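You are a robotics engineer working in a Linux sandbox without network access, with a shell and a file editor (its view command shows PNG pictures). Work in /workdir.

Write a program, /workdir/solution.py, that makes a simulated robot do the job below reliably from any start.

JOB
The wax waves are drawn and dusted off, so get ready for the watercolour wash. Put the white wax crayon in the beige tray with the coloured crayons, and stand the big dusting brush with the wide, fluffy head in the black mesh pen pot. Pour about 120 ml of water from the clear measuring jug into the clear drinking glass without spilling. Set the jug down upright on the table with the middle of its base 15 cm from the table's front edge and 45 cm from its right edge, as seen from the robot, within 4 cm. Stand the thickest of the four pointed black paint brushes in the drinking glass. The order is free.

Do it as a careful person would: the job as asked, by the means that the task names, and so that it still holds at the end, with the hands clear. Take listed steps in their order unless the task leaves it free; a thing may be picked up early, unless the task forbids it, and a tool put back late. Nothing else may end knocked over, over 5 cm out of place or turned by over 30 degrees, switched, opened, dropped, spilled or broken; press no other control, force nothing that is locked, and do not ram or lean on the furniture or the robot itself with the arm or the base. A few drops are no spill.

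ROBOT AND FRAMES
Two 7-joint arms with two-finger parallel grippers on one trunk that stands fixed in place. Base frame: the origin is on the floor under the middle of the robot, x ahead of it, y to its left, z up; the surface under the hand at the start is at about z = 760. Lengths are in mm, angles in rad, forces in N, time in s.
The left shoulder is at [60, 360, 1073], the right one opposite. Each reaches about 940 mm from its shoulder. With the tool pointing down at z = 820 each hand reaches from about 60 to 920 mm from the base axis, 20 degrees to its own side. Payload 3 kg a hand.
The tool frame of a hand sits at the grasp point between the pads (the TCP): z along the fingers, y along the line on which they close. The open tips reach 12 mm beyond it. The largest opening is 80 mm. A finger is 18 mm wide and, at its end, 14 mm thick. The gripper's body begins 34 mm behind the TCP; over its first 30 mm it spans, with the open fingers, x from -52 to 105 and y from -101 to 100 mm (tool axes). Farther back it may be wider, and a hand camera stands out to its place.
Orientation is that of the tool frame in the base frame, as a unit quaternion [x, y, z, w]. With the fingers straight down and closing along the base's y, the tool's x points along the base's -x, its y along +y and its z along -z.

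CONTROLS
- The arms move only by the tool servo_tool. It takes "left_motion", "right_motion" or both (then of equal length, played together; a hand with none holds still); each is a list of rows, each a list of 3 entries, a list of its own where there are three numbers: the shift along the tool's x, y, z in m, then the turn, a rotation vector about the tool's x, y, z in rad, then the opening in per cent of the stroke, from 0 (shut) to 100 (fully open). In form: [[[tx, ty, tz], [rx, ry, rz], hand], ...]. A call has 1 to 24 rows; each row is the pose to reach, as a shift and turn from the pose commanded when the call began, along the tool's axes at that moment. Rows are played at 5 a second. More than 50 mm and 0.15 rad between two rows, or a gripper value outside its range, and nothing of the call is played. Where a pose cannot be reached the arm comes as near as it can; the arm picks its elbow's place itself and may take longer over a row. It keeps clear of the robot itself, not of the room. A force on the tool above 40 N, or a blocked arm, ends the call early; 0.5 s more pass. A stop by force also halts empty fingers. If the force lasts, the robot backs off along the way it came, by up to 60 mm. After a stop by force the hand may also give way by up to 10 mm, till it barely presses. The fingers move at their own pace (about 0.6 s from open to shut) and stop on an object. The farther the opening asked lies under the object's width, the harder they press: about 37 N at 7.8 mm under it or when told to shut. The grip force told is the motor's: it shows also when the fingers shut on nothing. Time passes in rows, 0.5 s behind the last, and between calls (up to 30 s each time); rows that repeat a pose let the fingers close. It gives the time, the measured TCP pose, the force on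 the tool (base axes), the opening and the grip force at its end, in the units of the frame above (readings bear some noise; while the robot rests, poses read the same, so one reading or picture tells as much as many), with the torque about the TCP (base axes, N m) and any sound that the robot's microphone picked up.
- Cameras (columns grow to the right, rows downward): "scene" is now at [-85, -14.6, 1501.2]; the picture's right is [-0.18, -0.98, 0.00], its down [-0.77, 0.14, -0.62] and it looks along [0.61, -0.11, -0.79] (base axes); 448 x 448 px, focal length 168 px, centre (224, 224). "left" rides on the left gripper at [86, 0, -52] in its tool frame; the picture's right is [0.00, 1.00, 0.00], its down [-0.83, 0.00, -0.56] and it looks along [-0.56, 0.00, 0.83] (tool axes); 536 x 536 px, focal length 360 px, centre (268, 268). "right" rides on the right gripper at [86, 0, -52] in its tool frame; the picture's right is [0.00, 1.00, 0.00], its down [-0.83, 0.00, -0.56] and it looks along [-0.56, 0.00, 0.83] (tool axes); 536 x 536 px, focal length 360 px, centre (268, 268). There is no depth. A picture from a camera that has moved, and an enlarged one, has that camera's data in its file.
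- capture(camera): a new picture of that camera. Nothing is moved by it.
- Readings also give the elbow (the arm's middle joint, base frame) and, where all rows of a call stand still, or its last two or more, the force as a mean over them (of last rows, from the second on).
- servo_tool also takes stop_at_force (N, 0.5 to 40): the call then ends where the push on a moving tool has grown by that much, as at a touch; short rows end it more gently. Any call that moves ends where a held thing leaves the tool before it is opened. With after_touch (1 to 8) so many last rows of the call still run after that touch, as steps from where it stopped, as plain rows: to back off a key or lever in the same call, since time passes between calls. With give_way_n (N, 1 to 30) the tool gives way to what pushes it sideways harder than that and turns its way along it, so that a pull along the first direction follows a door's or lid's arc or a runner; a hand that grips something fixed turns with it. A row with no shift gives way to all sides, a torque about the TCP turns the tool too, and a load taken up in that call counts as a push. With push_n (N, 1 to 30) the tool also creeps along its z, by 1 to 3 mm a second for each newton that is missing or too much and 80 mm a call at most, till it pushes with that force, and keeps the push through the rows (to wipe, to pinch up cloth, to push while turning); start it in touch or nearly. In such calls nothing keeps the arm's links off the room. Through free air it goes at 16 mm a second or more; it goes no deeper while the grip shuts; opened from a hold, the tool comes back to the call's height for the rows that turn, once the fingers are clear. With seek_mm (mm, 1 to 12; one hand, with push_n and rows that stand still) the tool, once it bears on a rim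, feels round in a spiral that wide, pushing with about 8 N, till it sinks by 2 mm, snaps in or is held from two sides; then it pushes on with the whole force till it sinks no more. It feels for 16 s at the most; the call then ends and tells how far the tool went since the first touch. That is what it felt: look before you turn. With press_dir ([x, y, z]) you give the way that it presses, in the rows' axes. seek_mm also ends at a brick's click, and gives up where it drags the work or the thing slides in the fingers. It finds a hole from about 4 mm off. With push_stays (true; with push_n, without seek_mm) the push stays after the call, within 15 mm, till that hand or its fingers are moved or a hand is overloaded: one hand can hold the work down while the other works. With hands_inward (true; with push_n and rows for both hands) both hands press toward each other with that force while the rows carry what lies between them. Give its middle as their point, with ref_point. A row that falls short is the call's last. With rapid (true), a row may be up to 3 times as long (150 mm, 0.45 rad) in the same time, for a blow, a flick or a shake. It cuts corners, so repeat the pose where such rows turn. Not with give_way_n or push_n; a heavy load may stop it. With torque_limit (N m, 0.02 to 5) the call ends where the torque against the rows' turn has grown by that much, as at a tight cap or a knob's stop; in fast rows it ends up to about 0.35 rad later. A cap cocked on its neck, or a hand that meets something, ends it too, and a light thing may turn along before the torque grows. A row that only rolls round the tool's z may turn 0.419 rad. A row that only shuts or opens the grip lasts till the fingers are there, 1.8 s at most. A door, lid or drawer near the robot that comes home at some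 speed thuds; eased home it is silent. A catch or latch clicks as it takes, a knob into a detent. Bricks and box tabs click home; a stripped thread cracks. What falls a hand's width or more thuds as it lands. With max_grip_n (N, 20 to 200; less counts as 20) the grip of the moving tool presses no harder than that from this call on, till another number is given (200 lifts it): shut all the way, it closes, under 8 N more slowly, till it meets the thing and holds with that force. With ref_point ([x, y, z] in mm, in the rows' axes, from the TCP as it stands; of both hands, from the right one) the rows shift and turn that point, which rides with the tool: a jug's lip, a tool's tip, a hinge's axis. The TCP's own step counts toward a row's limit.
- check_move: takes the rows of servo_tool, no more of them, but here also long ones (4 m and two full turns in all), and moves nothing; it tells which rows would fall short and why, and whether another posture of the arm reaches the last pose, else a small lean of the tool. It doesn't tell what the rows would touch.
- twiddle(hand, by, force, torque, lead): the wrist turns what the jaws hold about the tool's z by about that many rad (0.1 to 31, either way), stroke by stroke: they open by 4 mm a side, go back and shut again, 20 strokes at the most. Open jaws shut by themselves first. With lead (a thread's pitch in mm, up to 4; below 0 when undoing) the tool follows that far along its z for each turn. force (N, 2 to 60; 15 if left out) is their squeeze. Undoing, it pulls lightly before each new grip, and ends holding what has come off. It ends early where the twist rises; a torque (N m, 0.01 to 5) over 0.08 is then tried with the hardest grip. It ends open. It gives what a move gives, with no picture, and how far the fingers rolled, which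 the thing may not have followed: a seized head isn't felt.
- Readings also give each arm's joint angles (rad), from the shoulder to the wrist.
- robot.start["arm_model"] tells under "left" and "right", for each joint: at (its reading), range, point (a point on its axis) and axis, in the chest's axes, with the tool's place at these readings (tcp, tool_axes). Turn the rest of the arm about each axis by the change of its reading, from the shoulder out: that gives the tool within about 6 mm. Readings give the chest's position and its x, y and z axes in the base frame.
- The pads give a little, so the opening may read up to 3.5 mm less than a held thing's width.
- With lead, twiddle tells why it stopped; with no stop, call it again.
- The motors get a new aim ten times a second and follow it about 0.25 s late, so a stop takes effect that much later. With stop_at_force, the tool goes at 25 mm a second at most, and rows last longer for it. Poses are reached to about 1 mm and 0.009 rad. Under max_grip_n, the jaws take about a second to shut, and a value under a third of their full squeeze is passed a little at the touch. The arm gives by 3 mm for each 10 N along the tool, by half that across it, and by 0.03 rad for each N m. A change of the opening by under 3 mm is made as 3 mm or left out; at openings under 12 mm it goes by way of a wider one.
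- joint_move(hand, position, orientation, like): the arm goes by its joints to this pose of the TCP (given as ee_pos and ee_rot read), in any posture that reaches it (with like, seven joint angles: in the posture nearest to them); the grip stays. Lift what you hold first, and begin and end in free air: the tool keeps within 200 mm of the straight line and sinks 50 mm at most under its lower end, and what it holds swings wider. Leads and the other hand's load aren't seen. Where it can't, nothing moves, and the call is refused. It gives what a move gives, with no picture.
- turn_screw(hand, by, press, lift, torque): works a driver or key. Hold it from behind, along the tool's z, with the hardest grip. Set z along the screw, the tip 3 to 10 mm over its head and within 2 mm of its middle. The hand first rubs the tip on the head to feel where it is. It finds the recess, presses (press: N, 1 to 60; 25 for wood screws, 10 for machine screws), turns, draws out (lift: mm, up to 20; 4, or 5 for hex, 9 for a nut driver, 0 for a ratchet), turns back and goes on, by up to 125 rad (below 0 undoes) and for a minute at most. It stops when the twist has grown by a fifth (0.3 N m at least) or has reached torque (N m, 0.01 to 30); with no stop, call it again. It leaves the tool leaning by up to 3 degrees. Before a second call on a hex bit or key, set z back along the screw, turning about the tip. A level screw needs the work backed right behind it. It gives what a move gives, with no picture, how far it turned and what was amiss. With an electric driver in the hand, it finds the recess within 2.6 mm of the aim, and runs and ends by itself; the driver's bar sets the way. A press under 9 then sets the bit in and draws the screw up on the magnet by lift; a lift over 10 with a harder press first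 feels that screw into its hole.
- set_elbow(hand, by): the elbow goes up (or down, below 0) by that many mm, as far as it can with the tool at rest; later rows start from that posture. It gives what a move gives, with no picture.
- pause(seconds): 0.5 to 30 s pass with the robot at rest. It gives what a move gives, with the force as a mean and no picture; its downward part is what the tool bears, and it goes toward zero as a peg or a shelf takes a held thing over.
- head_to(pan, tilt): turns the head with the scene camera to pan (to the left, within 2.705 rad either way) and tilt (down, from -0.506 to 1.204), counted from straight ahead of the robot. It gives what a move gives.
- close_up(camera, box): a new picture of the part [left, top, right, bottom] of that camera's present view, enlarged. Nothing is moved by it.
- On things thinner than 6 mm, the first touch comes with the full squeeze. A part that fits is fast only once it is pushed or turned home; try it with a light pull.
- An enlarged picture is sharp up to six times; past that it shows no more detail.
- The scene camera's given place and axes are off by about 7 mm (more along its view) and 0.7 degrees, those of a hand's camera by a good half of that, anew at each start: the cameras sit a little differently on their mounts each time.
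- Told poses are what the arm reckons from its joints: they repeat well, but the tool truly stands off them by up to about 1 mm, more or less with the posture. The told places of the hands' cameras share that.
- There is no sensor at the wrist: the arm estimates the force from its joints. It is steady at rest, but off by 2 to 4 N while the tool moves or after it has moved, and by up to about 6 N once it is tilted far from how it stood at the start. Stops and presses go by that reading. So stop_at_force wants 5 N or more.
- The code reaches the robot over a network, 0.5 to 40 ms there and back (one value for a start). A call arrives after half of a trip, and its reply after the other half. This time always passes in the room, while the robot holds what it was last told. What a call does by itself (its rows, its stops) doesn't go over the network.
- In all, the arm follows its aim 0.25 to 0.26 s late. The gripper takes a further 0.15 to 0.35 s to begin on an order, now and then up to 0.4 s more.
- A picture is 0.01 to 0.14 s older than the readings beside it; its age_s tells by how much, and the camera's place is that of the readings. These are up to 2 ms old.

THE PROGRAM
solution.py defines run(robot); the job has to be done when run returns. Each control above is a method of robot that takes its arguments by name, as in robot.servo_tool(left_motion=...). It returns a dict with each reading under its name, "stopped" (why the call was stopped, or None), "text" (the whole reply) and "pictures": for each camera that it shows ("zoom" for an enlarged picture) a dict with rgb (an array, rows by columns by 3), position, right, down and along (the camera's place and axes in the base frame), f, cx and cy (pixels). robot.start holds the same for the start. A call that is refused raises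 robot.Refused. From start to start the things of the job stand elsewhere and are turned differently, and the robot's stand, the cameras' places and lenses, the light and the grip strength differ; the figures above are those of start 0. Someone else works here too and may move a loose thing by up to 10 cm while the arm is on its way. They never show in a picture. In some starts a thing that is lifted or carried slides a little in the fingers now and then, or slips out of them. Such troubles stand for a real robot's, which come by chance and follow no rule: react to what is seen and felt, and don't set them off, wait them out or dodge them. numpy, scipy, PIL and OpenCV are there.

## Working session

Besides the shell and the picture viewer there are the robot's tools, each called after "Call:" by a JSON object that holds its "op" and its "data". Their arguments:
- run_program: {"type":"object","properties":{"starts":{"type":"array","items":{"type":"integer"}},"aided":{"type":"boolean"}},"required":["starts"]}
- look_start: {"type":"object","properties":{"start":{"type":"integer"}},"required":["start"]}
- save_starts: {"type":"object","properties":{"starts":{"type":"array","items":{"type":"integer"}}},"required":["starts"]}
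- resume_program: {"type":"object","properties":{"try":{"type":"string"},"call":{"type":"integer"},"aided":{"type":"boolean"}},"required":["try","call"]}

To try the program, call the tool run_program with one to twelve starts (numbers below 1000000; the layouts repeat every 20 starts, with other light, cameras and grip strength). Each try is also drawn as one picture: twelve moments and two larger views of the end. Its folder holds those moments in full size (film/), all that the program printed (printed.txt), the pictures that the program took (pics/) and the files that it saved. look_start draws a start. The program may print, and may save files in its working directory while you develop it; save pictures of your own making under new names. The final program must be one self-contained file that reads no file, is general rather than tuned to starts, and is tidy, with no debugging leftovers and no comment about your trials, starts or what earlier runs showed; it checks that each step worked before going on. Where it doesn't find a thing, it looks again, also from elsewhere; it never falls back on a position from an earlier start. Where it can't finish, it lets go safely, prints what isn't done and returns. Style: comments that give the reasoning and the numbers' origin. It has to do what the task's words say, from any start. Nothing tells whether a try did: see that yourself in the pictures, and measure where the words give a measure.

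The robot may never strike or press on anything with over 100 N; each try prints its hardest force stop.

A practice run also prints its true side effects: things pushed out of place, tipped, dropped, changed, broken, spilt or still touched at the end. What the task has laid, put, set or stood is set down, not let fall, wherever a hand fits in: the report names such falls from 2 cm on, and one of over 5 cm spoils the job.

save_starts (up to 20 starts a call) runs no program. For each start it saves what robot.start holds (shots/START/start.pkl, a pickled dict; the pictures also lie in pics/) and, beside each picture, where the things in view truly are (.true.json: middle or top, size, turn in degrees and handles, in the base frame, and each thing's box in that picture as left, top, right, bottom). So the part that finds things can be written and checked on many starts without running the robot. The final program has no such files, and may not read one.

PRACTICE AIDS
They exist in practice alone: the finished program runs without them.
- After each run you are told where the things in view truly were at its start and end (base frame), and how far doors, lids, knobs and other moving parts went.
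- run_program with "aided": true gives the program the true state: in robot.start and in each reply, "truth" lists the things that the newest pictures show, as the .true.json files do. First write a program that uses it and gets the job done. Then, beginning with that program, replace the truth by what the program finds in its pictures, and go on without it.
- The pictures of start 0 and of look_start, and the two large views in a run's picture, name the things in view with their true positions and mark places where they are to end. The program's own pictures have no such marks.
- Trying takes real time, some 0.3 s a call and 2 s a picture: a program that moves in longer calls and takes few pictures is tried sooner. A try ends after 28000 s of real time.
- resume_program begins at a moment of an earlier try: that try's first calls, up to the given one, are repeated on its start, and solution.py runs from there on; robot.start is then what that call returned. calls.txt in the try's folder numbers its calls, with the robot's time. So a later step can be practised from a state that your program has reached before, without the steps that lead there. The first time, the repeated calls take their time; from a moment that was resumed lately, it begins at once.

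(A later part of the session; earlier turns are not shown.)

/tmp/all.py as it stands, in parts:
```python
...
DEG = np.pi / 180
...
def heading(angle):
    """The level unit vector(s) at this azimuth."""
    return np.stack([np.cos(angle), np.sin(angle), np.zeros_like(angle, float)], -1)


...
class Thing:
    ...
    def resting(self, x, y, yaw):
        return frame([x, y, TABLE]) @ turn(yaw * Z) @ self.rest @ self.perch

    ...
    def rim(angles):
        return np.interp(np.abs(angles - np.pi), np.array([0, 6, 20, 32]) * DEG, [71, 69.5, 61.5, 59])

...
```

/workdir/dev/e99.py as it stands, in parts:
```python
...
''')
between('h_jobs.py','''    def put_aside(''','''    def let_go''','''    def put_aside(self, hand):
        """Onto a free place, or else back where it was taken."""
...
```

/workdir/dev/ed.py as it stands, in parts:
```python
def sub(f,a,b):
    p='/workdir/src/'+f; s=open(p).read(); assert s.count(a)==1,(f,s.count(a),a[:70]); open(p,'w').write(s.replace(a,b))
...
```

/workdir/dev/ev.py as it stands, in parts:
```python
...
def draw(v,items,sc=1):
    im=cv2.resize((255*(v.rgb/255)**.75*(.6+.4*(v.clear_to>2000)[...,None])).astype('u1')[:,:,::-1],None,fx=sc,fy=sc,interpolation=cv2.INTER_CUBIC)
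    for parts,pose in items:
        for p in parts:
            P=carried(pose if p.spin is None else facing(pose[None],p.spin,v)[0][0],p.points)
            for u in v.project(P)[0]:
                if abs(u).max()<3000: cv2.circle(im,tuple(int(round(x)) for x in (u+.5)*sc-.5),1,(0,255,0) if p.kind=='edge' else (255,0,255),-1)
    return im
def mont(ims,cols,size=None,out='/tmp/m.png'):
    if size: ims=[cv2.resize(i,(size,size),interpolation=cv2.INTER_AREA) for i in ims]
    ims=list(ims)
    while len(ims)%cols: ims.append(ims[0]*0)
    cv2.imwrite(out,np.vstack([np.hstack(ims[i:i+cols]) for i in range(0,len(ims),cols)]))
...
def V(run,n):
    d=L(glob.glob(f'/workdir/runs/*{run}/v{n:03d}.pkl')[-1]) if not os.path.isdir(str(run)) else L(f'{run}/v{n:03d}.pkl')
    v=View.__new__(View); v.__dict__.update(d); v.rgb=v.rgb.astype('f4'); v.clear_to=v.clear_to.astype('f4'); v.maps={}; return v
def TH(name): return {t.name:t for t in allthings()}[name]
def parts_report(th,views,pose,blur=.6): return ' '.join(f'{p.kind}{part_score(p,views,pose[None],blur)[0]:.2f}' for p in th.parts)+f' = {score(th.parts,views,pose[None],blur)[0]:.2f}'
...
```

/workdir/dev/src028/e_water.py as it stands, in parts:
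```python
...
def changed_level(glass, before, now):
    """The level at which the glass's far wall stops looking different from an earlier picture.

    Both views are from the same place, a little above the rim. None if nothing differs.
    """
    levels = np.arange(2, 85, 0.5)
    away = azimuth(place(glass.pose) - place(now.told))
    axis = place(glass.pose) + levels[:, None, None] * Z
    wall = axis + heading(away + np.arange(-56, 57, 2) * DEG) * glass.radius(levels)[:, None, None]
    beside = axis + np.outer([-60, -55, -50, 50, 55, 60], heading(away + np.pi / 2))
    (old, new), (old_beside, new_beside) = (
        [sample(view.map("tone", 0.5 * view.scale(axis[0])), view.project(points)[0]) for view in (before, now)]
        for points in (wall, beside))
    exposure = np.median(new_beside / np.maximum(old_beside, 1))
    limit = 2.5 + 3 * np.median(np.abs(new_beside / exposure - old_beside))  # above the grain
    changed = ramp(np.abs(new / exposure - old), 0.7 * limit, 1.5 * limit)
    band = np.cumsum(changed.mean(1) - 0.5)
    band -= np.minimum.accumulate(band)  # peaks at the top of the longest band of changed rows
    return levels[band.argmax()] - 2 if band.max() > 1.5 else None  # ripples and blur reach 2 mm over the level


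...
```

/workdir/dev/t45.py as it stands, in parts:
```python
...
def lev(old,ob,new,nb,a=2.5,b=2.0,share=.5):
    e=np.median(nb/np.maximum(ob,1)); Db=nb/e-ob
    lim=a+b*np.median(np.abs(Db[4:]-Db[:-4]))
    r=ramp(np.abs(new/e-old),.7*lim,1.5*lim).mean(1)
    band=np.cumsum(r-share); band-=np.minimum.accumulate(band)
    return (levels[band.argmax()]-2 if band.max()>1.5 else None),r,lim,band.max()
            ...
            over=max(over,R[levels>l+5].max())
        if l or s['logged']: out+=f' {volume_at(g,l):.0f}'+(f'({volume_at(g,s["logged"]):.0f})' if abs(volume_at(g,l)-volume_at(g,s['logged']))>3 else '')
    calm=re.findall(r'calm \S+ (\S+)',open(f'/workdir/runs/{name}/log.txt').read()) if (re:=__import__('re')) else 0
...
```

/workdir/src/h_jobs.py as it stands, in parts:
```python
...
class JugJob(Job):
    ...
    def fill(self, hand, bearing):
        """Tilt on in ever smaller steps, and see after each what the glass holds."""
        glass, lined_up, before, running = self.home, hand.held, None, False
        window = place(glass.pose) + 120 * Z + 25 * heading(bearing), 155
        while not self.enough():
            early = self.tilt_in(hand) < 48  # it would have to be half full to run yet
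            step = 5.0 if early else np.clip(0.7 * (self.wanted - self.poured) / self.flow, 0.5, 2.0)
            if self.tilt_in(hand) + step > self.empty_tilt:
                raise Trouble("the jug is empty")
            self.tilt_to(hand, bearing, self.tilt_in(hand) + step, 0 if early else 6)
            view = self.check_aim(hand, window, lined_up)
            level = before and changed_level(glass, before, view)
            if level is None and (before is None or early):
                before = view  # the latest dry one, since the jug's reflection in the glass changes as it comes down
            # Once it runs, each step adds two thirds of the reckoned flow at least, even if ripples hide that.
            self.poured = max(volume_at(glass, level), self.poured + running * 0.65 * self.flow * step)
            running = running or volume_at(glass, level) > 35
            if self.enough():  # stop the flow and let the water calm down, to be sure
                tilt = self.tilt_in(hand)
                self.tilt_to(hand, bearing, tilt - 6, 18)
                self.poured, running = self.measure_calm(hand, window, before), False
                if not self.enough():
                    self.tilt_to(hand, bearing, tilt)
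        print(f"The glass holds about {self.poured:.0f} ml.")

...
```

```bash
cd /workdir/dev; sed -e 's/r=ramp(np.abs(new\/e-old),.7\*lim,1.5\*lim).mean(1)/r=ramp(np.abs(new\/e-old),.7*lim,1.5*lim)[:,np.abs(np.arange(-56,57,2))>=float(sys.argv[4])].mean(1)/' -e 's/s\["logged"\])/LG(s,name))/; s/volume_at(g,s\[.logged.\])/volume_at(g,LG(s,name))/g' t45.py > t46.py; sed -i '2a LG=lambda s,name: s["logged"] and s["logged"]-2*(name<"028")' t46.py; python t46.py 3 2 .55 24
```

```text
101 lim 5.8 dry 0.06 over 0.50 wet 0.77  0 24 65 89(93) 115 => []
103 lim 8.4 dry 0.05 over 0.25 wet 0.72  2(5) 24 58 81 106 119 111 => [117]
105 lim 5.4 dry 0.05 over 0.29 wet 0.90  0 21 51 81 107 119 115 => [119]
106 lim 6.1 dry 0.06 over 0.43 wet 0.89  5 33(42) 67 100(96) 113 => []
107 lim 6.1 dry 0.10 over 0.27 wet 0.84  16 44 78(74) 111 128 124(121) => [124]
108 lim 4.9 dry 0.11 over 0.36 wet 0.93  0 35(31) 67(63) 107 121 121(117) => [123]
109 lim 6.1 dry 0.08 over 0.38 wet 0.81  10 35 69 104 117 113 => [119]
116 lim 4.4 dry 0.14 over 0.30 wet 0.91  10(14) 40 71 106 119 117 => [119]
110 lim 4.6 dry 0.09 over 0.51 wet 0.69  0 19 45 78(81) 102 115 => []
112 lim 5.1 dry 0.16 over 0.22 wet 0.75  9 31 67 98 122 115 => [121]
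113 lim 5.2 dry 0.06 over 0.24 wet 0.85  21 42 74(71) 96 107 117 111 => [117]
117 lim 5.3 dry 0.10 over 0.35 wet 0.93  0 28 45 72 94 109 119 113 => [119]
118 lim 4.8 dry 0.07 over 0.57 wet 0.82  0(3) 17 49(52) 83 111 121 119 => [123]
119 lim 6.4 dry 0.09 over 0.30 wet 0.82  0 28 51 91(87) 111 121 119(113) => [117]
135 lim 4.5 dry 0.14 over 0.29 wet 0.77  9 33 61 89 109 122(119) 119 => [121]
136 lim 8.0 dry 0.03 over 0.30 wet 0.79  10 38 71 106 119 113 => [119]
200 lim 7.9 dry 0.26 over 0.50 wet 0.88  21 106 134(130) 128 => [137]
201 lim 7.3 dry 0.06 over 0.23 wet 0.74  14 38 72 100 115(119) 113 => [119]
202 lim 4.8 dry 0.26 over 0.31 wet 0.82  2(5) 40 78 98(104) 121 124 => [126]
203 lim 4.8 dry 0.11 over 0.44 wet 0.86  0 28 47 80 102 111 117 115 => [120]
204 lim 5.5 dry 0.07 over 0.30 wet 0.73  0 24 52 89 107 121(107) 128 128 => [131]
205 lim 5.4 dry 0.08 over 0.24 wet 0.80  0 28 60 89 107 121 113 => [119]
206 lim 7.3 dry 0.07 over 0.26 wet 0.80  0 17(22) 49 81 111 122 121 => [124]
207 lim 6.4 dry 0.16 over 0.32 wet 0.86  0(3) 35 63 102 119 119(115) => [121]
208 lim 6.6 dry 0.09 over 0.26 wet 0.87  7 31 63 89 113 109(106) 124(111) 119 => [109, 121]
209 lim 4.1 dry 0.15 over 0.32 wet 0.75  21(17) 47 93 113 107 => [117]
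210 lim 5.2 dry 0.08 over 0.24 wet 0.81  2 26 63 93 115 113 => [118]
211 lim 4.3 dry 0.09 over 0.33 wet 0.89  3 29 60 83 113 117 111 => [114]
212 lim 7.5 dry 0.08 over 0.27 wet 0.82  0 5 40 74 106 119 113 => [118]
213 lim 5.0 dry 0.10 over 0.29 wet 0.86  10 33 52 85 102 117 113 => [115]
214 lim 4.5 dry 0.10 over 0.24 wet 0.78  7 38 71 94 111 124 121 => [126]
215 lim 6.7 dry 0.06 over 0.38 wet 0.77  17(14) 40 69(49) 98 102(96) 113 113(109) => [113]
216 lim 7.1 dry 0.05 over 0.31 wet 0.79  0 7(10) 29(35) 65 102 117 115 => [121]
217 lim 6.0 dry 0.08 over 0.27 wet 0.71  0 22 51 81(85) 107(111) 124 117 => [121]
218 lim 4.3 dry 0.05 over 0.28 wet 0.82  5(9) 33(29) 61 94 115 126 122 => [126]
219 lim 5.0 dry 0.09 over 0.31 wet 0.86  7(2) 38 60 91 109 121 117 => [121]
220 lim 4.6 dry 0.10 over 0.37 wet 0.87  0(3) 33 61 85 102 109 119 119(115) => [121]
221 lim 5.3 dry 0.26 over 0.23 wet 0.75  17 47 80 109 121 119 => [122]
222 lim 6.4 dry 0.11 over 0.23 wet 0.75  9(5) 26 61 83 104 111(115) 117(121) 121 => [125]
223 lim 7.5 dry 0.04 over 0.30 wet 0.84  0 19 58(52) 83 106 119 113 => [120]
1 lim 4.5 dry 0.11 over 0.40 wet 0.96  0 24 56 94 119(115) 130(143) 126(143) => [132]
12 lim 4.8 dry 0.24 over 0.51 wet 0.81  0 29 58 87(81) 111(93) 119 121 => [125]
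13 lim 8.8 dry 0.04 over 0.48 wet 0.83  0(10) 35(26) 58 98 113 128 122 => [130]
17 lim 7.1 dry 0.05 over 0.30 wet 0.68  0 26 58 87 102 113 122(115) 121(124) => [127]
19 lim 8.3 dry 0.07 over 0.33 wet 0.62  0 16(19) 51 72 93 107 115 122(130) 122 => [127]
3 lim 6.9 dry 0.12 over 0.27 wet 0.74  0 26 58 85(91) 104 117 113 => [119]
7 lim 4.5 dry 0.07 over 0.40 wet 0.81  3(0) 33 65 94 115 136(141) 124(141) => [130]
224 lim 5.5 dry 0.25 over 0.42 wet 0.76  7(0) 31(0) 56(0) 83(0) 107(0) 132(0) 167(0) 176(167) 171(0) => [169]
225 lim 5.8 dry 0.11 over 0.51 wet 0.87  0 19 51 72 96 107 115 117 => [119]
226 lim 4.4 dry 0.09 over 0.45 wet 0.78  0 21 49 81 109 121(126) 121 => [121]
228 lim 4.5 dry 0.11 over 0.38 wet 0.84  17 38 72 102 117 117(113) => [115]
229 lim 6.4 dry 0.09 over 0.28 wet 0.74  10 35 58 87 106 117(121) 109(119) => [121]
230 lim 5.7 dry 0.09 over 0.30 wet 0.90  5(12) 29 63 100 121 119 => [123]
231 lim 6.4 dry 0.11 over 0.35 wet 0.70  21(17) 60 93(89) 113 124 122 => [123]
234 lim 5.5 dry 0.10 over 0.29 wet 0.86  17 51 80(83) 109 126 122(126) => [128]
```

```bash
cd /workdir/dev; cat ed.py; python - <<'EOF'
from ed import *
sub('e_water.py','''    Both views are from the same place, a little above the rim. None if nothing differs.
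    """
    levels = np.arange(2, 85, 0.5)
''','''    Both views are from the same place, a little above the rim. The wall's middle is left
    out, since the near rim crosses it and mirrors the water. None if nothing differs.
    """
    levels, around = np.arange(2, 85, 0.5), np.outer([-1, 1], range(24, 57, 2)).ravel() * DEG
''')
sub('e_water.py','heading(away + np.arange(-56, 57, 2) * DEG)','heading(away + around)')
sub('e_water.py','''    limit = 2.5 + 3 * np.median(np.abs(new_beside / exposure - old_beside))  # above the grain
''','''    drift = new_beside / exposure - old_beside
    limit = 3 + 2 * np.median(np.abs(drift[4:] - drift[:-4]))  # grain differs within 2 mm; moving shadows do not
''')
sub('e_water.py','changed.mean(1) - 0.5)','changed.mean(1) - 0.55)')
sub('h_jobs.py','''            if level is None and (before is None or early):
                before = view  # the latest dry one, since the jug's reflection in the glass changes as it comes down
''','''            if level is None and not self.poured:
                before = view  # the latest dry one, since the jug's shadow and reflection move with it
''')
EOF
grep -n "before" ../src/h_jobs.py | tail -12; sed -n 1,200p ../runs/030_start228/log.txt | cut -c1-170 | grep -n -B32 -A8 TROUBLE | head -70
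```

```text
def sub(f,a,b):
    p='/workdir/src/'+f; s=open(p).read(); assert s.count(a)==1,(f,s.count(a),a[:70]); open(p,'w').write(s.replace(a,b))
def between(f,a,b,new):
    p='/workdir/src/'+f; s=open(p).read(); assert s.count(a)==1,(f,s.count(a),a[:70]); i=s.index(a); j=s.index(b,i+1) if b else len(s); open(p,'w').write(s[:i]+new+s[j:])
74:    def look_before_grasp(self, hand):
98:            before = {thing: thing.pose for thing in self.bench.known()}
99:            missing = [thing for thing in self.look_before_grasp(hand) if thing not in sought]
104:            if not missing and all(thing.shift(pose, thing.pose) < 8 for thing, pose in before.items()):
110:        """A last look before the fingers shut."""
662:    def measure_calm(self, hand, window, before):
665:        rough = changed_level(glass, before, hand.other.look(*window))
671:        glass, lined_up, before, running = self.home, hand.held, None, False
680:            level = before and changed_level(glass, before, view)
682:                before = view  # the latest dry one, since the jug's shadow and reflection move with it
689:                self.poured, running = self.measure_calm(hand, window, before), False
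28-[356|162] best right 32 (3.0, 0) 34 (387.0,104.3,1095.8 y-120 t26) [-0.3 -0.4  1.2  2.3  0.6  0.6 -0.5]
29-[358|162] spot pen pot [18] True (536.2,339.1,760.0 y0 t0) same 0.88 other 0
30-[358|162] hold dusting brush 18 True 0.93 [ 0.  -0.6 -0. ] [-0.8 -0.2  0.9] (499.3,339.6,983.6 y179 t69)
31-[383|173] spot pen pot [19] True (535.7,337.9,760.0 y0 t0) same 0.79 other 0.23
32-[393|179] spot pen pot [20] True (536.7,339.0,760.0 y0 t0) same 0.78 other 0.21
33-[393|179] standing [20] True 0.74 (513.7,333.9,849.6 y-177 t58)
34-[417|195] best right 1 (5.1, 0) 2 (383.9,-347.7,954.1 y-4 t0) [-0.1 -0.5  0.1  2.9  0.1  0.7 -3.1]
35-[429|202] best left 94 (1.9, 0) 14 (299.9,-127.0,1087.9 y105 t21) [ 0.5 -0.2  0.6  2.3  0.3  0.7 -0.4]
36-[431|202] spot jug [21] True (377.4,-425.2,760.0 y99 t0) same 0.69 other 0.41
37-[432|202] confirm jug 22 True 4 0.55 (375.6,-426.2,760.0 y91 t0)
38-[443|209] best right 1 (6.0, 0) 2 (374.9,-347.3,952.2 y0 t0) [-0.1 -0.5  0.1  2.9  0.1  0.8 -3.2]
39-[450|216] best left 13 (2.0, 0) 14 (498.2,-213.8,1042.2 y60 t21) [ 0.6  0.5  0.3  1.5  0.2  1.  -1.3]
40-[452|216] spot jug [23] True (381.1,-424.4,760.0 y60 t0) same 0.65 other 0.41
41-[453|216] confirm jug 24 False 4 0.42 (381.1,-424.4,760.0 y60 t0)
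42-[476|235] best right 16 (0.2, 0) 215 (370.6,-443.1,1031.3 y60 t29) [-1.1 -0.8  0.5  2.8  0.9  1.3  1. ]
43-[478|235] spot jug [25] True (377.9,-425.6,760.0 y86 t0) same 0.37 other 0.36
44-[495|248] best right 1 (5.1, 0) 2 (383.7,-346.5,953.6 y-5 t0) [-0.1 -0.5  0.1  2.9  0.1  0.7 -3.1]
45-[501|253] best left 94 (1.9, 0) 14 (297.8,-126.2,1091.1 y105 t21) [ 0.5 -0.2  0.6  2.3  0.3  0.7 -0.4]
46-[503|253] spot jug [26] True (377.6,-425.2,760.0 y99 t0) same 0.64 other 0.41
47-[504|253] confirm jug 27 True 4 0.55 (375.5,-426.0,760.0 y91 t0)
48-[513|260] best right 1 (6.0, 0) 2 (374.0,-347.0,953.0 y1 t0) [-0.1 -0.6  0.1  2.9  0.1  0.8 -3.2]
49-[522|267] best left 13 (1.9, 0) 14 (497.3,-213.7,1042.4 y60 t21) [ 0.6  0.5  0.3  1.5  0.2  1.  -1.3]
50-[523|267] spot jug [28] True (381.3,-423.6,760.0 y59 t0) same 0.63 other 0.41
51-[524|267] confirm jug 29 False 4 0.43 (381.3,-423.6,760.0 y59 t0)
52-[537|277] best right 1 (4.3, 0) 2 (421.3,-355.4,952.7 y-30 t0) [-0.2 -0.4  0.2  2.8  0.1  0.7 -2.7]
53-[546|283] best left 19 (1.9, 0) 14 (380.8,-178.1,1042.1 y90 t21) [ 0.6  0.1  0.4  2.1  0.2  0.6 -0.7]
54-[547|283] spot jug [30] True (378.1,-425.4,760.0 y85 t0) same 0.43 other 0.31
55-[548|283] confirm jug 31 True 4 0.49 (375.5,-427.4,760.0 y82 t0)
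56-[563|292] best right 1 (5.0, 0) 2 (386.5,-349.7,952.8 y-8 t0) [-0.1 -0.5  0.2  2.9  0.1  0.7 -3.1]
57-[572|297] best left 94 (1.9, 0) 14 (292.6,-127.6,1093.0 y105 t21) [ 0.5 -0.2  0.6  2.3  0.4  0.7 -0.5]
58-[574|297] spot jug [32] True (378.4,-425.6,760.0 y100 t0) same 0.63 other 0.4
59-[576|297] confirm jug 33 True 4 0.48 (376.7,-426.1,760.0 y91 t0)
60:[576|297] TROUBLE the jug is not where it was seen
61-[590|305] best right 1 (5.9, 0) 2 (375.6,-347.6,953.3 y1 t0) [-0.1 -0.6  0.1  2.9  0.1  0.7 -3.2]
62-[600|312] best left 13 (1.9, 0) 14 (499.4,-213.4,1042.7 y60 t21) [ 0.6  0.5  0.4  1.5  0.2  1.  -1.3]
63-[602|312] spot jug [34] True (381.3,-424.0,760.0 y59 t0) same 0.64 other 0.39
64-[604|312] confirm jug 35 False 4 0.43 (381.3,-424.0,760.0 y59 t0)
65-[638|331] best right 16 (0.2, 0) 215 (370.4,-443.0,1031.6 y60 t29) [-1.1 -0.8  0.5  2.8  0.9  1.3  1. ]
66-[640|331] spot jug [36] True (378.3,-426.6,760.0 y86 t0) same 0.37 other 0.36
67-[664|344] best right 1 (5.1, 0) 2 (384.3,-348.0,953.4 y-4 t0) [-0.1 -0.5  0.2  2.9  0.1  0.7 -3.1]
68-[674|349] best left 94 (1.9, 0) 14 (297.0,-126.9,1091.2 y105 t21) [ 0.5 -0.2  0.6  2.3  0.3  0.7 -0.4]
```

```bash
cd /workdir/dev; sed -n 69,84p ../runs/030_start228/log.txt | cut -c1-150; sed -n 150,322p ../src/b_vision.py; grep -n -A32 "^JUG_LIP\|^def make_jug" ../src/c_things.py | head -60
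```

```text
[675|349] spot jug [37] True (378.4,-426.8,760.0 y86 t0) same 0.64 other 0.4
[678|349] confirm jug 38 True 4 0.48 (375.8,-426.1,760.0 y88 t0)
[692|357] spot jug [39] True (377.6,-424.9,760.0 y88 t0) same 0.51 other 0.54
[692|357] just_moved jug 39 False
[702|361] took jug right (378.0,-347.1,873.0 y-2 t0) at [ 79.  -0. 113.] width 48.3 23.0
[702|361] best right None None 0 (377.2,-347.9,888.7 y-1 t0) [-0.1 -0.3  0.2  3.   0.1  0.5 -3.2]
[719|366] route 30.0
[747|377] best right 19 (5.7, 0) 8 (503.1,-350.7,903.7 y-164 t0) [-0.3 -0.   0.3  2.6 -0.   0.6 -0.2]
[767|384] best left 6 (0.4, 0) 21 (617.3,65.6,1016.8 y45 t34) [ 0.3  0.4  0.1  1.6  0.5  1.4 -2.2]
[769|384] spot glass [40] True (432.2,-77.1,760.0 y0 t0) same 0.54 other 0.25
[771|384] hold jug 40 True 0.67 [ 3.2 -1.1  0.3] [-1.9  0.1 -0.1] (488.3,-279.8,786.6 y-75 t4)
[785|388] hold jug 41 True 0.63 [ 2.4 -0.3  0.4] [-2.9  0.4  0.3] (478.3,-253.2,799.7 y-75 t11)
[794|391] hold jug 42 True 0.66 [2.6 0.1 0.5] [-3.6  0.7 -1.4] (473.6,-232.6,816.1 y-75 t24)
[802|393] hold jug 43 True 0.69 [ 3.4  0.7 -0.1] [-2.4 -1.9 -2.3] (465.7,-213.0,834.7 y-75 t36)
[809|395] hold jug 44 True 0.74 [ 3.4  0.6 -0.3] [-1.1 -2.3 -1.6] (468.6,-217.4,835.4 y-75 t41)
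[815|396] hold jug 45 True 0.78 [ 2.1 -0.3  0.3] [-3.  -0.7 -0.6] (474.2,-217.2,839.3 y-76 t44)
    return replace(patch("relief", (*light, *dark), ys, height), cover=0.15, signs=signs)


def response(view, kind, points, tangents, sigma):
    """How well the view shows the feature at each point, and whether it sees the point."""
    pixels, depths = view.project(points)
    seen = view.sees(pixels, depths)
    if not seen.any():
        return seen, seen
    value = sample(view.map(kind, sigma), pixels)
    if kind == "edge":
        u, v = np.moveaxis(unit(view.project(points + tangents)[0] - pixels), -1, 0)
        value = value[..., 0] * (v * v - u * u) - value[..., 1] * 2 * u * v
    return value * seen, seen


def mean_of_seen(part, total, count):
    """What is out of sight scores between a match and a miss."""
    doubt = 0.3 * np.maximum(1 - count, 0)
    return (total + doubt * part.cover * (0.2 if part.kind == "edge" else 0.4)) / (count + doubt)


def joint_score(parts, means):
    """A geometric mean, so that one strong part cannot stand in for a missing one."""
    logs = [part.weight * np.log(np.clip(mean / part.cover, 0, 1) + (0.08 if part.kind == "edge" else 0.03))
            for part, mean in zip(parts, means)]
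    return np.exp(sum(logs) / sum(part.weight for part in parts))


def facing(poses, axis, view):
    """The poses, spun about their x (0) or z (2) till y lies across the view; and how far it is side-on."""
    spun, along = poses.copy(), poses[:, :3, axis]
    aside = np.cross(unit(place(view.told) - place(poses)), along)
    spun[:, :3, 1] = unit(aside)
    spun[:, :3, 2 - axis] = np.cross(along, unit(aside))
    return spun, ramp(np.linalg.norm(aside, axis=-1), 0.2, 0.3)


def part_score(part, views, poses, blur):
    total = count = 0
    for view in views:
        spun, side_on = (poses, 1.0) if part.spin is None else facing(poses, part.spin, view)
        points = carried(spun, part.points)
        tangents = None if part.tangents is None else part.tangents @ np.swapaxes(spun[:, :3, :3], 1, 2)
        value, seen = response(view, part.kind, points, tangents, blur * view.scale(points[0, 0]))
        if part.kind == "relief":  # half a contrast tells nothing
            side_on = side_on * seen.min(1)
        total, count = total + (value * part.signs).mean(1) * side_on, count + seen.mean(1) * side_on
    return mean_of_seen(part, total, count)


def score(parts, views, poses, blur=0.6):
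    return np.concatenate([joint_score(parts, [part_score(part, views, batch, blur) for part in parts])
                           for batch in np.array_split(poses, 1 + len(poses) // 500)])


def in_sight(parts, view, pose):
    """The parts of which the view sees at least half, without those that tell what lies beside the thing."""
    return [part for part in parts if not part.kind.startswith("not ")
            and view.sees(*view.project(carried(pose, part.points)[None])).mean() >= 0.5]


def fit(parts, views, pose, shifts, turns, pivot=None, blurs=(2.0, 1.2, 0.6)):
    """The best pose near a guess, and its score, by the cross-entropy method.

    shifts and turns tell how far the guess may be off along and about the pivot's axes.
    """
    pivot = frame(place(pose)) if pivot is None else pivot
    spread = np.array([*shifts, *turns], float)
    free = np.flatnonzero(spread)
    count = 12 * len(free) ** 2

    def poses_for(steps):
        full = np.zeros((len(steps), 6))
        full[:, free] = steps * spread[free]
        moves = np.tile(np.eye(4), (len(steps), 1, 1))
        moves[:, :3, :3], moves[:, :3, 3] = Rotation.from_rotvec(full[:, 3:]).as_matrix(), full[:, :3]
        return pivot @ moves @ inverse(pivot) @ pose

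    rng = np.random.default_rng(0)
    mean, covariance = np.zeros(len(free)), np.eye(len(free))
    for blur in np.repeat(blurs, max(3, len(free) - 1)):
        steps = rng.multivariate_normal(mean, covariance, count)
        merit = np.log(score(parts, views, poses_for(steps), blur))
        merit -= 0.01 * (steps ** 2).sum(1)  # what the views cannot tell stays as it was guessed
        best = steps[np.argsort(-merit)[:count // 6]]
        covariance = 0.2 * covariance + 0.8 * (best - mean).T @ (best - mean) / len(best)
        mean = best.mean(0)
    found = poses_for(mean[None])
    return found[0], float(score(parts, views, found)[0])


def best_fit(parts, views, poses, count, shifts, turns, pivot=None, weights=1.0):
    """Of many poses, refine so many likely ones that differ by over 8 mm; the best of them and its score."""
    points = carried(poses, np.vstack([part.points[[0, -1]] for part in parts]))
    weights = np.broadcast_to(weights, len(poses))
    likely, found = score(parts, views, poses, 2.5) * weights, []
    for _ in range(count):
        index = likely.argmax()
        pose, match = fit(parts, views, poses[index], shifts, turns, poses[index] if pivot is None else pivot)
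        found.append((pose, match, match * weights[index]))
        likely[np.linalg.norm(points - points[index], axis=-1).max(1) < 8] = 0
    return max(found, key=lambda entry: entry[2])[:2]


def sweep(thing, views, low, high, others, count):
    """Likely poses of a thing that rests on the table, from trying every place and turn."""
    step, pad = 3.0, 42  # the pad, in cells, is half the length of the longest thing
    low, high = np.asarray(low, float), np.asarray(high, float)
    layers = {}

    def layer(part, height, tangent=None):
        """The mean of the views on a level plane."""
        key = part.kind, 4 * round(height / 4), tangent
        if key not in layers:
            grid = table_grid(low - pad * step, high + pad * step, step, key[1])
            middle = grid[len(grid) // 2].mean(0)
            pairs = [response(view, part.kind, grid, None if tangent is None else heading(tangent),
                              (1 if tangent is None else 2) * view.scale(middle)) for view in views]
            layers[key] = mean_of_seen(part, *np.sum(pairs, 0, np.float32))
        return layers[key]

    def shifted(image, point):
        i, j = np.round(point[:2] / step).astype(int) + pad
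        return image[i:i + image.shape[0] - 2 * pad, j:j + image.shape[1] - 2 * pad]

    def part_map(part, pose):
        points = carried(pose, part.points) - Z * TABLE
        if part.kind != "edge":
            shares = np.full(len(points), part.signs / len(points), np.float32)
            return sum(share * shifted(layer(part, p[2]), p) for p, share in zip(points, shares))
        tangents = part.tangents @ pose[:3, :3].T
        angles = 2 * np.arctan2(tangents[:, 1], tangents[:, 0]).astype(np.float32)
        return sum(np.cos(a) * shifted(layer(part, p[2], 0.0), p) + np.sin(a) * shifted(layer(part, p[2], 45 * DEG), p)
                   for p, a in zip(points, angles)) / len(points)

    parts = [part for part in thing.parts if part.spin != 2]  # upright flanks lie in no level plane
    yaws = np.arange(thing.yaw_steps) * 2 * np.pi / thing.yaw_steps
    best = which = 0
    for index, yaw in enumerate(yaws):
        scores = joint_score(parts, [part_map(part, thing.resting(0, 0, yaw)) for part in parts])
        best, which = np.maximum(best, scores), np.where(scores > best, index, which)
    poses = []
    while len(poses) < count and best.max() > 0:
        i, j = np.unravel_index(best.argmax(), best.shape)
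        cv2.circle(best, (int(j), int(i)), 4, 0, -1)
        pose = thing.resting(low[0] + i * step, low[1] + j * step, yaws[which[i, j]])
        if not any(thing.coincides(pose, other) for other in others):
            poses.append(pose)
    return poses


def settle(thing, views, pose):
    """Refine the place and turn of a thing at rest."""
    return fit(thing.parts, views, thing.resting_under(pose),
               (3, 3, 0), (0, 0, 0 if thing.yaw_steps == 1 else np.pi / thing.yaw_steps))


def search(thing, views, low, high, others):
    """The best match for a thing in a part of the table that no other thing explains, and its score."""
    matches = [settle(thing, views, pose) for pose in sweep(thing, views, low, high, others, 8)]
    return max(matches, key=lambda match: match[1], default=(None, 0.0))


def fit_perch(thing, views):
    """Find how high and how steeply a stick lies near its place, from the views of two sides."""
    around = place(thing.pose)[:2]
    poses = [pose @ turn(pitch * DEG * Y) for lift in range(0, 41, 8) for pose in sweep(
        replace(thing, perch=frame(lift * Z)), views, around - 40, around + 40, [], 2) for pitch in range(-15, 16, 3)]
    pose, match = best_fit(thing.parts, views, np.array(poses), 4, (3, 2, 3), (0, 2 * DEG, 2 * DEG))
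    if match >= 0.9 * thing.least_score:  # the clutter under it spoils its outline
        thing.perch = thing.perch @ inverse(thing.resting_under(pose)) @ pose
        thing.pose = pose
79:JUG_LIP = np.array([-72.0, 0, 145])  # the jug's x points to its handle
80-
81-
82:def make_jug():
83-    def rim(angles):
84-        return np.interp(np.abs(angles - np.pi), np.array([0, 6, 20, 32]) * DEG, [71, 69.5, 61.5, 59])
85-
86-    handle = lines([([63, y, 136], [92, y, 136]) for y in (-11, 11)] + [([100, -8, 122], [100, 8, 122])])
87-    parts = [ring(rim, 144.5, 3, 72), handle, *flanks([(0, 51), (145, 59.5)], 15, 125, Z, 0.4)]
88-    balls = np.vstack([wall_balls(51, 60, 145), balls_along([65, 0, 132], [92, 0, 130], 13),
89-                       balls_along([93, 0, 125], [93, 0, 38], 13), [[-65, 0, 139, 8]]])
90-    return Thing("jug", parts, balls, 60, 0.45)
91-
92-
93-def make_tray():
94-    corners = [[74 * a, 51.5 * b, 18] for a, b in ((1, 1), (1, -1), (-1, -1), (-1, 1))]
95-    body = (-14, -7, 0, 7, 14)  # the coloured crayons lie side by side in the half toward -x
96-    sides = list(zip(corners, corners[1:] + corners[:1]))
97-    parts = [*(lines([ends], 8.0, 0.7) for ends in sides),
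98-             patch("green", (-18,), body, 8, 0.2), patch("blue", (-29.5,), body, 8, 0.2),
99-             patch("warm", (-41, -52.5, -64), body, 8), patch("not black", (10, 35, 60), (-30, 0, 30), 2, 0.5)]
100-    balls = np.vstack([*(balls_along(*np.subtract(ends, drop * Z), 2, 5) for ends in sides for drop in (5, 12)),
101-                       *(balls_along([x, -42, 6], [x, 42, 6], 4.5, 7) for x in np.linspace(-18, -64, 5))])
102-    return Thing("tray", parts, balls, 72, 0.68)
103-
104-
105-def make_crayon():
106-    """White on white paper: it is known by the two black bands on its wrapper."""
107-    profile = ((-44, 4.2), (33, 4.2), (44, 1.5))
108-    top = (-2.4, -0.8, 0.8, 2.4)
109-    back, front = (-35, -33, -28, -26), (14, 16, 21, 23)
110-    parts = [contrast((-42, -41, -40, -39), back, top, 3), contrast((-22, -21, -20, -19), back, top, 3),
111-             contrast((7, 8, 9, 10), front, top, 3), contrast((28, 30, 32, 34), front, top, 3),
112-             patch("white", (-41, -20, -12, 2, 9, 30, 34), (-2, 2), 3, 2), patch("grey", range(-40, 41, 5), (0,), 3, 2),
113-             *(patch("not busy", range(-40, 41, 10), (side,), -3) for side in (-16, 16)),
114-             *flanks(profile, -42, 34), across(profile, [-36, -29, 12.5, 19.5])]
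```

```bash
cd /workdir/dev; cat ../src/g_bench.py; cat > t47.py <<'EOF'
from ev import *
run='030_start228'; j=TH('jug'); ims=[]
for n in (21,22,23,24,25,30):
    v=V(run,n); p=j.resting(376.5,-426,86*DEG)
    print(n,[f'{y}: '+parts_report(j,[v],j.resting(377,-425.5,y*DEG)) for y in (60,86,99)])
    ims.append(draw(v,[(j.parts,p)]))
mont(ims,3)
EOF
python t47.py
```

```text
# ------------------------------------------------------------------ moving and looking about

TRAVEL_HEIGHT = 115.0  # hands and loads cross the table above the glass and the pot, wherever they are
LOW_CARRY = 30.0       # the jug keeps just over the flat clutter where it can, since a long fall would upset it
HOVER = 80.0           # the height of the last look before a hand goes down
BEARINGS = np.arange(0, 360, 15) * DEG
WITHIN_REACH = (200, -650), (960, 620)  # the least and the most x and y at which things are searched for

# Places of the hand cameras that cover the table's reachable part, each turned another
# way so that the errors of their mounts show: hand, camera position, bearing, elevation.
SURVEY = [("left", (470, 330, 1220), 180, 90), ("right", (470, -130, 1220), 180, 90),
          ("right", (450, -350, 1220), 140, 90), ("right", (435, -355, 1150), 100, 56),
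          ("left", (490, 80, 1220), 215, 90), ("left", (470, 315, 1150), 90, 56),
          ("left", (560, 130, 1130), 180, 62)]


class Bench:
    """The robot, what it knows of the table, and the ways to move over it and look at it."""

    def __init__(self, robot):
        self.robot = robot
        readings = dict(robot.start)
        self.left, self.right = Hand(robot, "left", readings), Hand(robot, "right", readings)
        self.left.other, self.right.other = self.right, self.left
        # In the order of the search: what is hardest to mistake claims its place first.
        self.things = [make_tray(), make_pot(), make_jug(), make_glass(),
                       make_duster(), make_paint_brush(), make_crayon()]
        self.tray, self.pot, self.jug, self.glass, self.duster, self.brush, self.crayon = self.things
        self.corner = None
        self.overview = []

    def known(self, but=()):
        """The things that have been seen and are not in a hand."""
        return [thing for thing in self.things
                if thing.pose is not None and thing not in (*but, self.left.load, self.right.load)]

    def obstacles(self, but=()):
        head_post = balls_along([-110, 0, TABLE], [-110, 0, 1500], 90)
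        return np.vstack([head_post] + [balls_at(thing.pose, thing.balls) for thing in self.known(but)])

    # ---- moving

    def reach_cost(self, hand, paths):
        """For paths of a few tool poses each: a cost that grows near the arm's limits, infinite past them."""
        paths = np.asarray(paths)
        joints, margin = hand.arm.solve(paths.reshape(-1, 4, 4))
        palm = balls_at(paths.reshape(-1, 4, 4), PALM_BALLS)
        room = np.minimum(gap(np.concatenate([hand.arm.forearm_balls(joints), palm], 1), hand.other.body()),
                          gap(palm, hand.arm.pedestal))
        margin, room = (values.reshape(len(paths), -1).min(1) for values in (margin, room))
        last_joint = joints[:, 6].reshape(len(paths), -1)
        wraps = np.abs(np.diff(last_joint, axis=1)).max(1, initial=0) > 2.5  # it would have to pass its stop
        cost = 4 * ramp(margin, 0.5, 0) ** 2 + 2 * ramp(room, 90, 25)
        return np.where((margin < 0.04) | (room < 25) | wraps, np.inf, cost)

    def room_cost(self, paths, balls, but=(), wanted=25.0):
        """The same for the room between the things on the table and balls that ride on the paths."""
        room = gap(balls_at(np.asarray(paths), balls), self.obstacles(but)).min(1)
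        return np.where(room < 3, np.inf, 5 * ramp(room, wanted, 0) ** 2)

    def route(self, hand, goal, height):
        """Rows up to a height, across and down; and the poses of the way across."""
        start, shape, arm = hand.pose(), hand.shape(), hand.arm
        (swing_a, yaw_a), (swing_b, yaw_b) = swing_and_yaw(start), swing_and_yaw(goal)
        last_joint_turn = arm.solve(goal[None])[0][0, 6] - hand.joints()[6]  # it cannot go all round
        yaw_b = nearest_turn(yaw_b, yaw_a + arm.bearing(goal) - arm.bearing(start) + arm.side * last_joint_turn)
        pivot = np.zeros(3) if hand.load is None else place(hand.held)  # a load turns on the spot
        a, b = (place(raised(pose, max(0, height - lowest(balls_at(pose, shape)))) @ frame(pivot))
                for pose in (start, goal))
        # A row may be 50 mm and 0.15 rad. A load goes slowly enough for water not to slosh.
        climb, step, spin = (36.0, 36.0, 0.12) if hand.load is None else (9.0, 20.0, 0.08)
        count = max(np.linalg.norm(b - a) / step, (np.linalg.norm(swing_b - swing_a) + abs(yaw_b - yaw_a)) / spin)
        over = [frame(a + (b - a) * share) @ turn(swing_a + (swing_b - swing_a) * share)
                @ turn((yaw_a + (yaw_b - yaw_a) * share) * Z) @ DOWN @ frame(-pivot)
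                for share in (0, *eased(count))]
        over = [raised(pose, max(0, height - lowest(balls_at(pose, shape)))) for pose in over]
        return straight(start, over[0], climb) + over[1:] + straight(over[-1], goal, climb), np.array(over)

    def wide_of_cups(self, way):
        """Whether balls on a low way would at most nudge a cup that someone has moved by the full 100 mm."""
        room = gap(way, self.obstacles([thing for thing in self.known() if thing.height() < 60]))
        return room.min() > min(70, room[0] - 6, room[-1] - 6)  # the way's ends are as near as they are

    def try_go(self, hand, goal, then=()):
        """Travel to a pose if there is a clear way, and the arm can go on from there. Tells whether it did."""
        distance, angle = apart(hand.pose(), goal)
        crossings = [(TRAVEL_HEIGHT + more, 20) for more in (0, 55, 110, 190)]  # heights, each with its clearance
        if hand.load is self.jug:
            crossings.insert(0, (LOW_CARRY, 10))
        if distance < 40 and angle < 15 * DEG:  # a small correction needs no climb
            crossings.insert(0, (0, 5))
        for height, clearance in crossings:
            rows, over = self.route(hand, goal, height)
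            across, whole_way = balls_at(over, hand.shape()), balls_at(np.array(rows), hand.shape())
            to_things, to_arm = gap(whole_way, self.obstacles()), gap(whole_way, hand.other.body())
            # Up and down it may be tight, but hardly tighter than where the hand is now.
            if (gap(across, self.obstacles()).min() > clearance and (height != LOW_CARRY or self.wide_of_cups(across))
                    and to_things.min() > min(3, to_things[0] - 6) and to_arm.min() > min(20, to_arm[0] - 2)
                    and hand.can_follow(rows, then)):
                hand.follow(rows)
                return True
        return False

    def go_to_best(self, hand, costs, paths):
        """Go to the start of the cheapest path that the arm can follow; its index, or None."""
        for index in np.argsort(costs)[:8]:
            if np.isfinite(costs[index]) and self.try_go(hand, paths[index][0], paths[index][1:]):
                return index
        return None

    def park(self, hand):
        """Go high up on its own side, elbow straight up as the planning takes it to be. Tells whether it moved."""
        home = frame([400, 560 * SIDE[hand.name], 1150]) @ turn(np.pi * Z) @ DOWN
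        away = apart(hand.pose(), home)[0] > 20
        if away and not self.try_go(hand, home):
            hand.move(raised(hand.pose(), max(0, 270 - lowest(balls_at(hand.pose(), hand.shape())))))
        posture = hand.arm.solve(home[None])[0][0]
        if np.abs(hand.joints() - posture).max() > 0.4:
            hand.readings.update(self.robot.joint_move(
                hand=hand.name, position=place(home).tolist(),
                orientation=Rotation.from_matrix(home[:3, :3]).as_quat().tolist(), like=posture.tolist()))
        return away

    def aim(self, hand, target, distances, elevations, dislike=lambda bearing: 0.0, also_see=(), keep_from=()):
        """Point a hand's camera at a target, from the first distance and elevation if it can.

        It keeps a free line of sight to the target and the points also_see, and stays away
        from where the other hand will be at the poses keep_from. Tells whether it got there.
        """
        options = list(itertools.product(distances, BEARINGS, np.array(elevations) * DEG))
        poses = np.array([looking_at(target, *option) for option in options])
        other = hand.other
        later = np.array([other.pose(), *keep_from])
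        limbs = np.vstack([other.body(), *other.arm.forearm_balls(other.arm.solve(later)[0]),
                           *balls_at(later, PALM_BALLS)])
        balls = balls_at(poses, hand.shape())
        own = np.concatenate([balls, hand.arm.forearm_balls(hand.arm.solve(poses)[0])], 1)
        room = gap(own, np.vstack([limbs, *balls_at(later, other.shape()), self.obstacles()]))
        no_screen = [thing for thing in self.known() if thing.height() < 60 or thing.distance(target) < 60]
        screens = np.vstack([limbs, hand.arm.pedestal, self.obstacles(no_screen)])
        hidden = 0
        for point in (target, *also_see):
            sight = np.linspace(place(poses @ CAMERA), point, 24, axis=1)
            hidden = hidden + ramp(gap(np.pad(sight, ((0, 0), (0, 0), (0, 1))), screens), 30, -25)
        costs = (self.reach_cost(hand, poses[:, None]) + 4 * hidden + 3 * ramp(room, 90, 35)
                 + np.where((room < 35) | (lowest(balls) < TRAVEL_HEIGHT), np.inf, 0)
                 + [dislike(bearing) + abs(distance - distances[0]) / 120 + abs(elevation / DEG - elevations[0]) / 15
                    for distance, bearing, elevation in options]
                 + [0.15 * apart(hand.pose(), pose)[1] for pose in poses])
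        hand.set_opening(80)  # open fingers hide least
        return self.go_to_best(hand, costs, poses[:, None]) is not None

    # ---- looking

    def survey(self):
        """Look over the whole table. Each later survey looks from a little elsewhere."""
        hands, views, offset = {"left": self.left, "right": self.right}, [], 0
        if self.overview:
            offset = np.random.default_rng().uniform(-30, 30, 3)
            for hand in hands.values():
                self.park(hand)
        for name, position, bearing, elevation in SURVEY:
            hands[name].set_opening(80)
            if self.try_go(hands[name], looking_at(np.array(position) + offset, 0, bearing * DEG, elevation * DEG)):
                views.append(hands[name].look())
        if len(views) < 3:
            raise Trouble("the cameras could not be brought over the table")
        self.overview = views
        if self.corner is None:
            calibrate([self.left.mount, self.right.mount], views, find_corner(views)[0])
            corner, match = find_corner(views)
            self.corner = corner if match > 0.5 else None

    def search_table(self, thing):
        """Find a thing in the last survey; a doubtful match gets a closer look."""
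        low, last_seen = WITHIN_REACH[0] if self.corner is None else place(self.corner)[:2], thing.pose
        thing.pose, match = search(thing, self.overview, low, WITHIN_REACH[1], self.neighbours(thing))
        if match >= thing.least_score or self.look_for(thing):
            return True
        thing.pose = last_seen
        return False

    def neighbours(self, thing):
        """The things in whose place this one cannot be."""
        homes = {self.crayon: self.tray, self.duster: self.pot, self.brush: self.glass}
        return [other for other in self.known([thing, homes.get(thing)])
                if homes.get(other) is not thing and not (thing.fallen or other.fallen)]

    def spot(self, thing, views):
        """Find a thing again where it was, or as far away as it may have got."""
        same, same_match = settle(thing, views, thing.pose)
        around, leeway = place(thing.pose)[:2], thing.leeway()
        best, best_match = search(thing, views, around - leeway, around + leeway, self.neighbours(thing))
        # The farther it would have been moved, the more clearly the new place has to win.
        if best_match >= thing.least_score and best_match > same_match * (1.03 + thing.distance(place(best)) / 800):
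            thing.pose = best
        elif same_match >= thing.least_score:
            thing.pose = same
        else:
            return False
        return True

    def has_moved(self, thing, view):
        before = place(thing.pose)
        return self.spot(thing, [view]) and thing.distance(before) > 14  # more than a view from the side errs

    @staticmethod
    def confirm(thing, view, parts):
        """Whether these parts of a thing still show at its place, which is then refined."""
        if len(parts) < 4:  # a bare handle looks the same all along
            return False
        pose, match = settle(replace(thing, parts=parts), [view], thing.pose)
        if match >= thing.least_score:
            thing.pose = pose
        return match >= thing.least_score

    def hand_near(self, point):
        """The hand on that side of the table, with the other one out of its way."""
        hand = self.left if point[1] > -20 else self.right
        self.park(hand.other)
        return hand

    def look_for(self, thing, hand=None):
        """Look down at a thing's last place; if that shows nothing, look from one side, then from another."""
        target, views = place(thing.pose) * [1, 1, 0] + Z * (TABLE + 40), []
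        hand = hand or self.hand_near(target)
        for distances, elevations in (((320, 380, 460), (85, 70, 55, 42)), ((320, 380, 460), (55, 42)),
                                      ((460, 380), (70, 55))):
            earlier = np.array([azimuth(place(view.told) - target) for view in views])
            if self.aim(hand, target, distances, elevations, lambda bearing: np.cos(bearing - earlier).sum()):
                views.append(hand.look(target, thing.leeway() + 70))
                if self.spot(thing, views[-1:]) or (len(views) > 1 and self.spot(thing, views)):
                    return True
        return False

    def find(self, thing, needed=True):
        """Find a thing with empty hands: near its last place, or else anywhere on the table."""
        if not self.look_for(thing):
            self.survey()
            if not self.search_table(thing) and needed:
                raise Lost(f"the {thing.name} is nowhere to be seen")

    def bare_share(self, points):
        """How much of these places on the table the last survey shows to be bare."""
        on_table = points * [1, 1, 0] + Z * TABLE
        return float(part_score(Part("bare", on_table), self.overview, np.eye(4)[None], 2.0)[0])
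21 ['60: edge0.47 edge0.15 edge0.58 edge1.26 = 0.49', '86: edge0.64 edge0.34 edge0.58 edge1.26 = 0.66', '99: edge0.62 edge0.51 edge0.58 edge1.26 = 0.70']
22 ['60: edge0.45 edge-0.05 edge0.36 edge0.27 = 0.34', '86: edge0.44 edge0.27 edge0.36 edge0.27 = 0.46', '99: edge0.43 edge0.04 edge0.36 edge0.27 = 0.36']
23 ['60: edge0.53 edge0.30 edge0.28 edge0.41 = 0.52', '86: edge0.56 edge-0.03 edge0.28 edge0.41 = 0.39', '99: edge0.55 edge0.10 edge0.28 edge0.41 = 0.45']
24 ['60: edge0.44 edge-0.06 edge0.33 edge0.34 = 0.34', '86: edge0.47 edge0.29 edge0.33 edge0.34 = 0.48', '99: edge0.47 edge0.04 edge0.33 edge0.34 = 0.38']
25 ['60: edge0.34 edge0.01 edge0.20 edge0.20 = 0.28', '86: edge0.49 edge0.53 edge0.20 edge0.20 = 0.51', '99: edge0.35 edge0.08 edge0.20 edge0.20 = 0.33']
30 ['60: edge0.56 edge-0.10 edge0.36 edge1.25 = 0.42', '86: edge0.62 edge0.24 edge0.36 edge1.25 = 0.59', '99: edge0.64 edge0.23 edge0.36 edge1.25 = 0.60']
```

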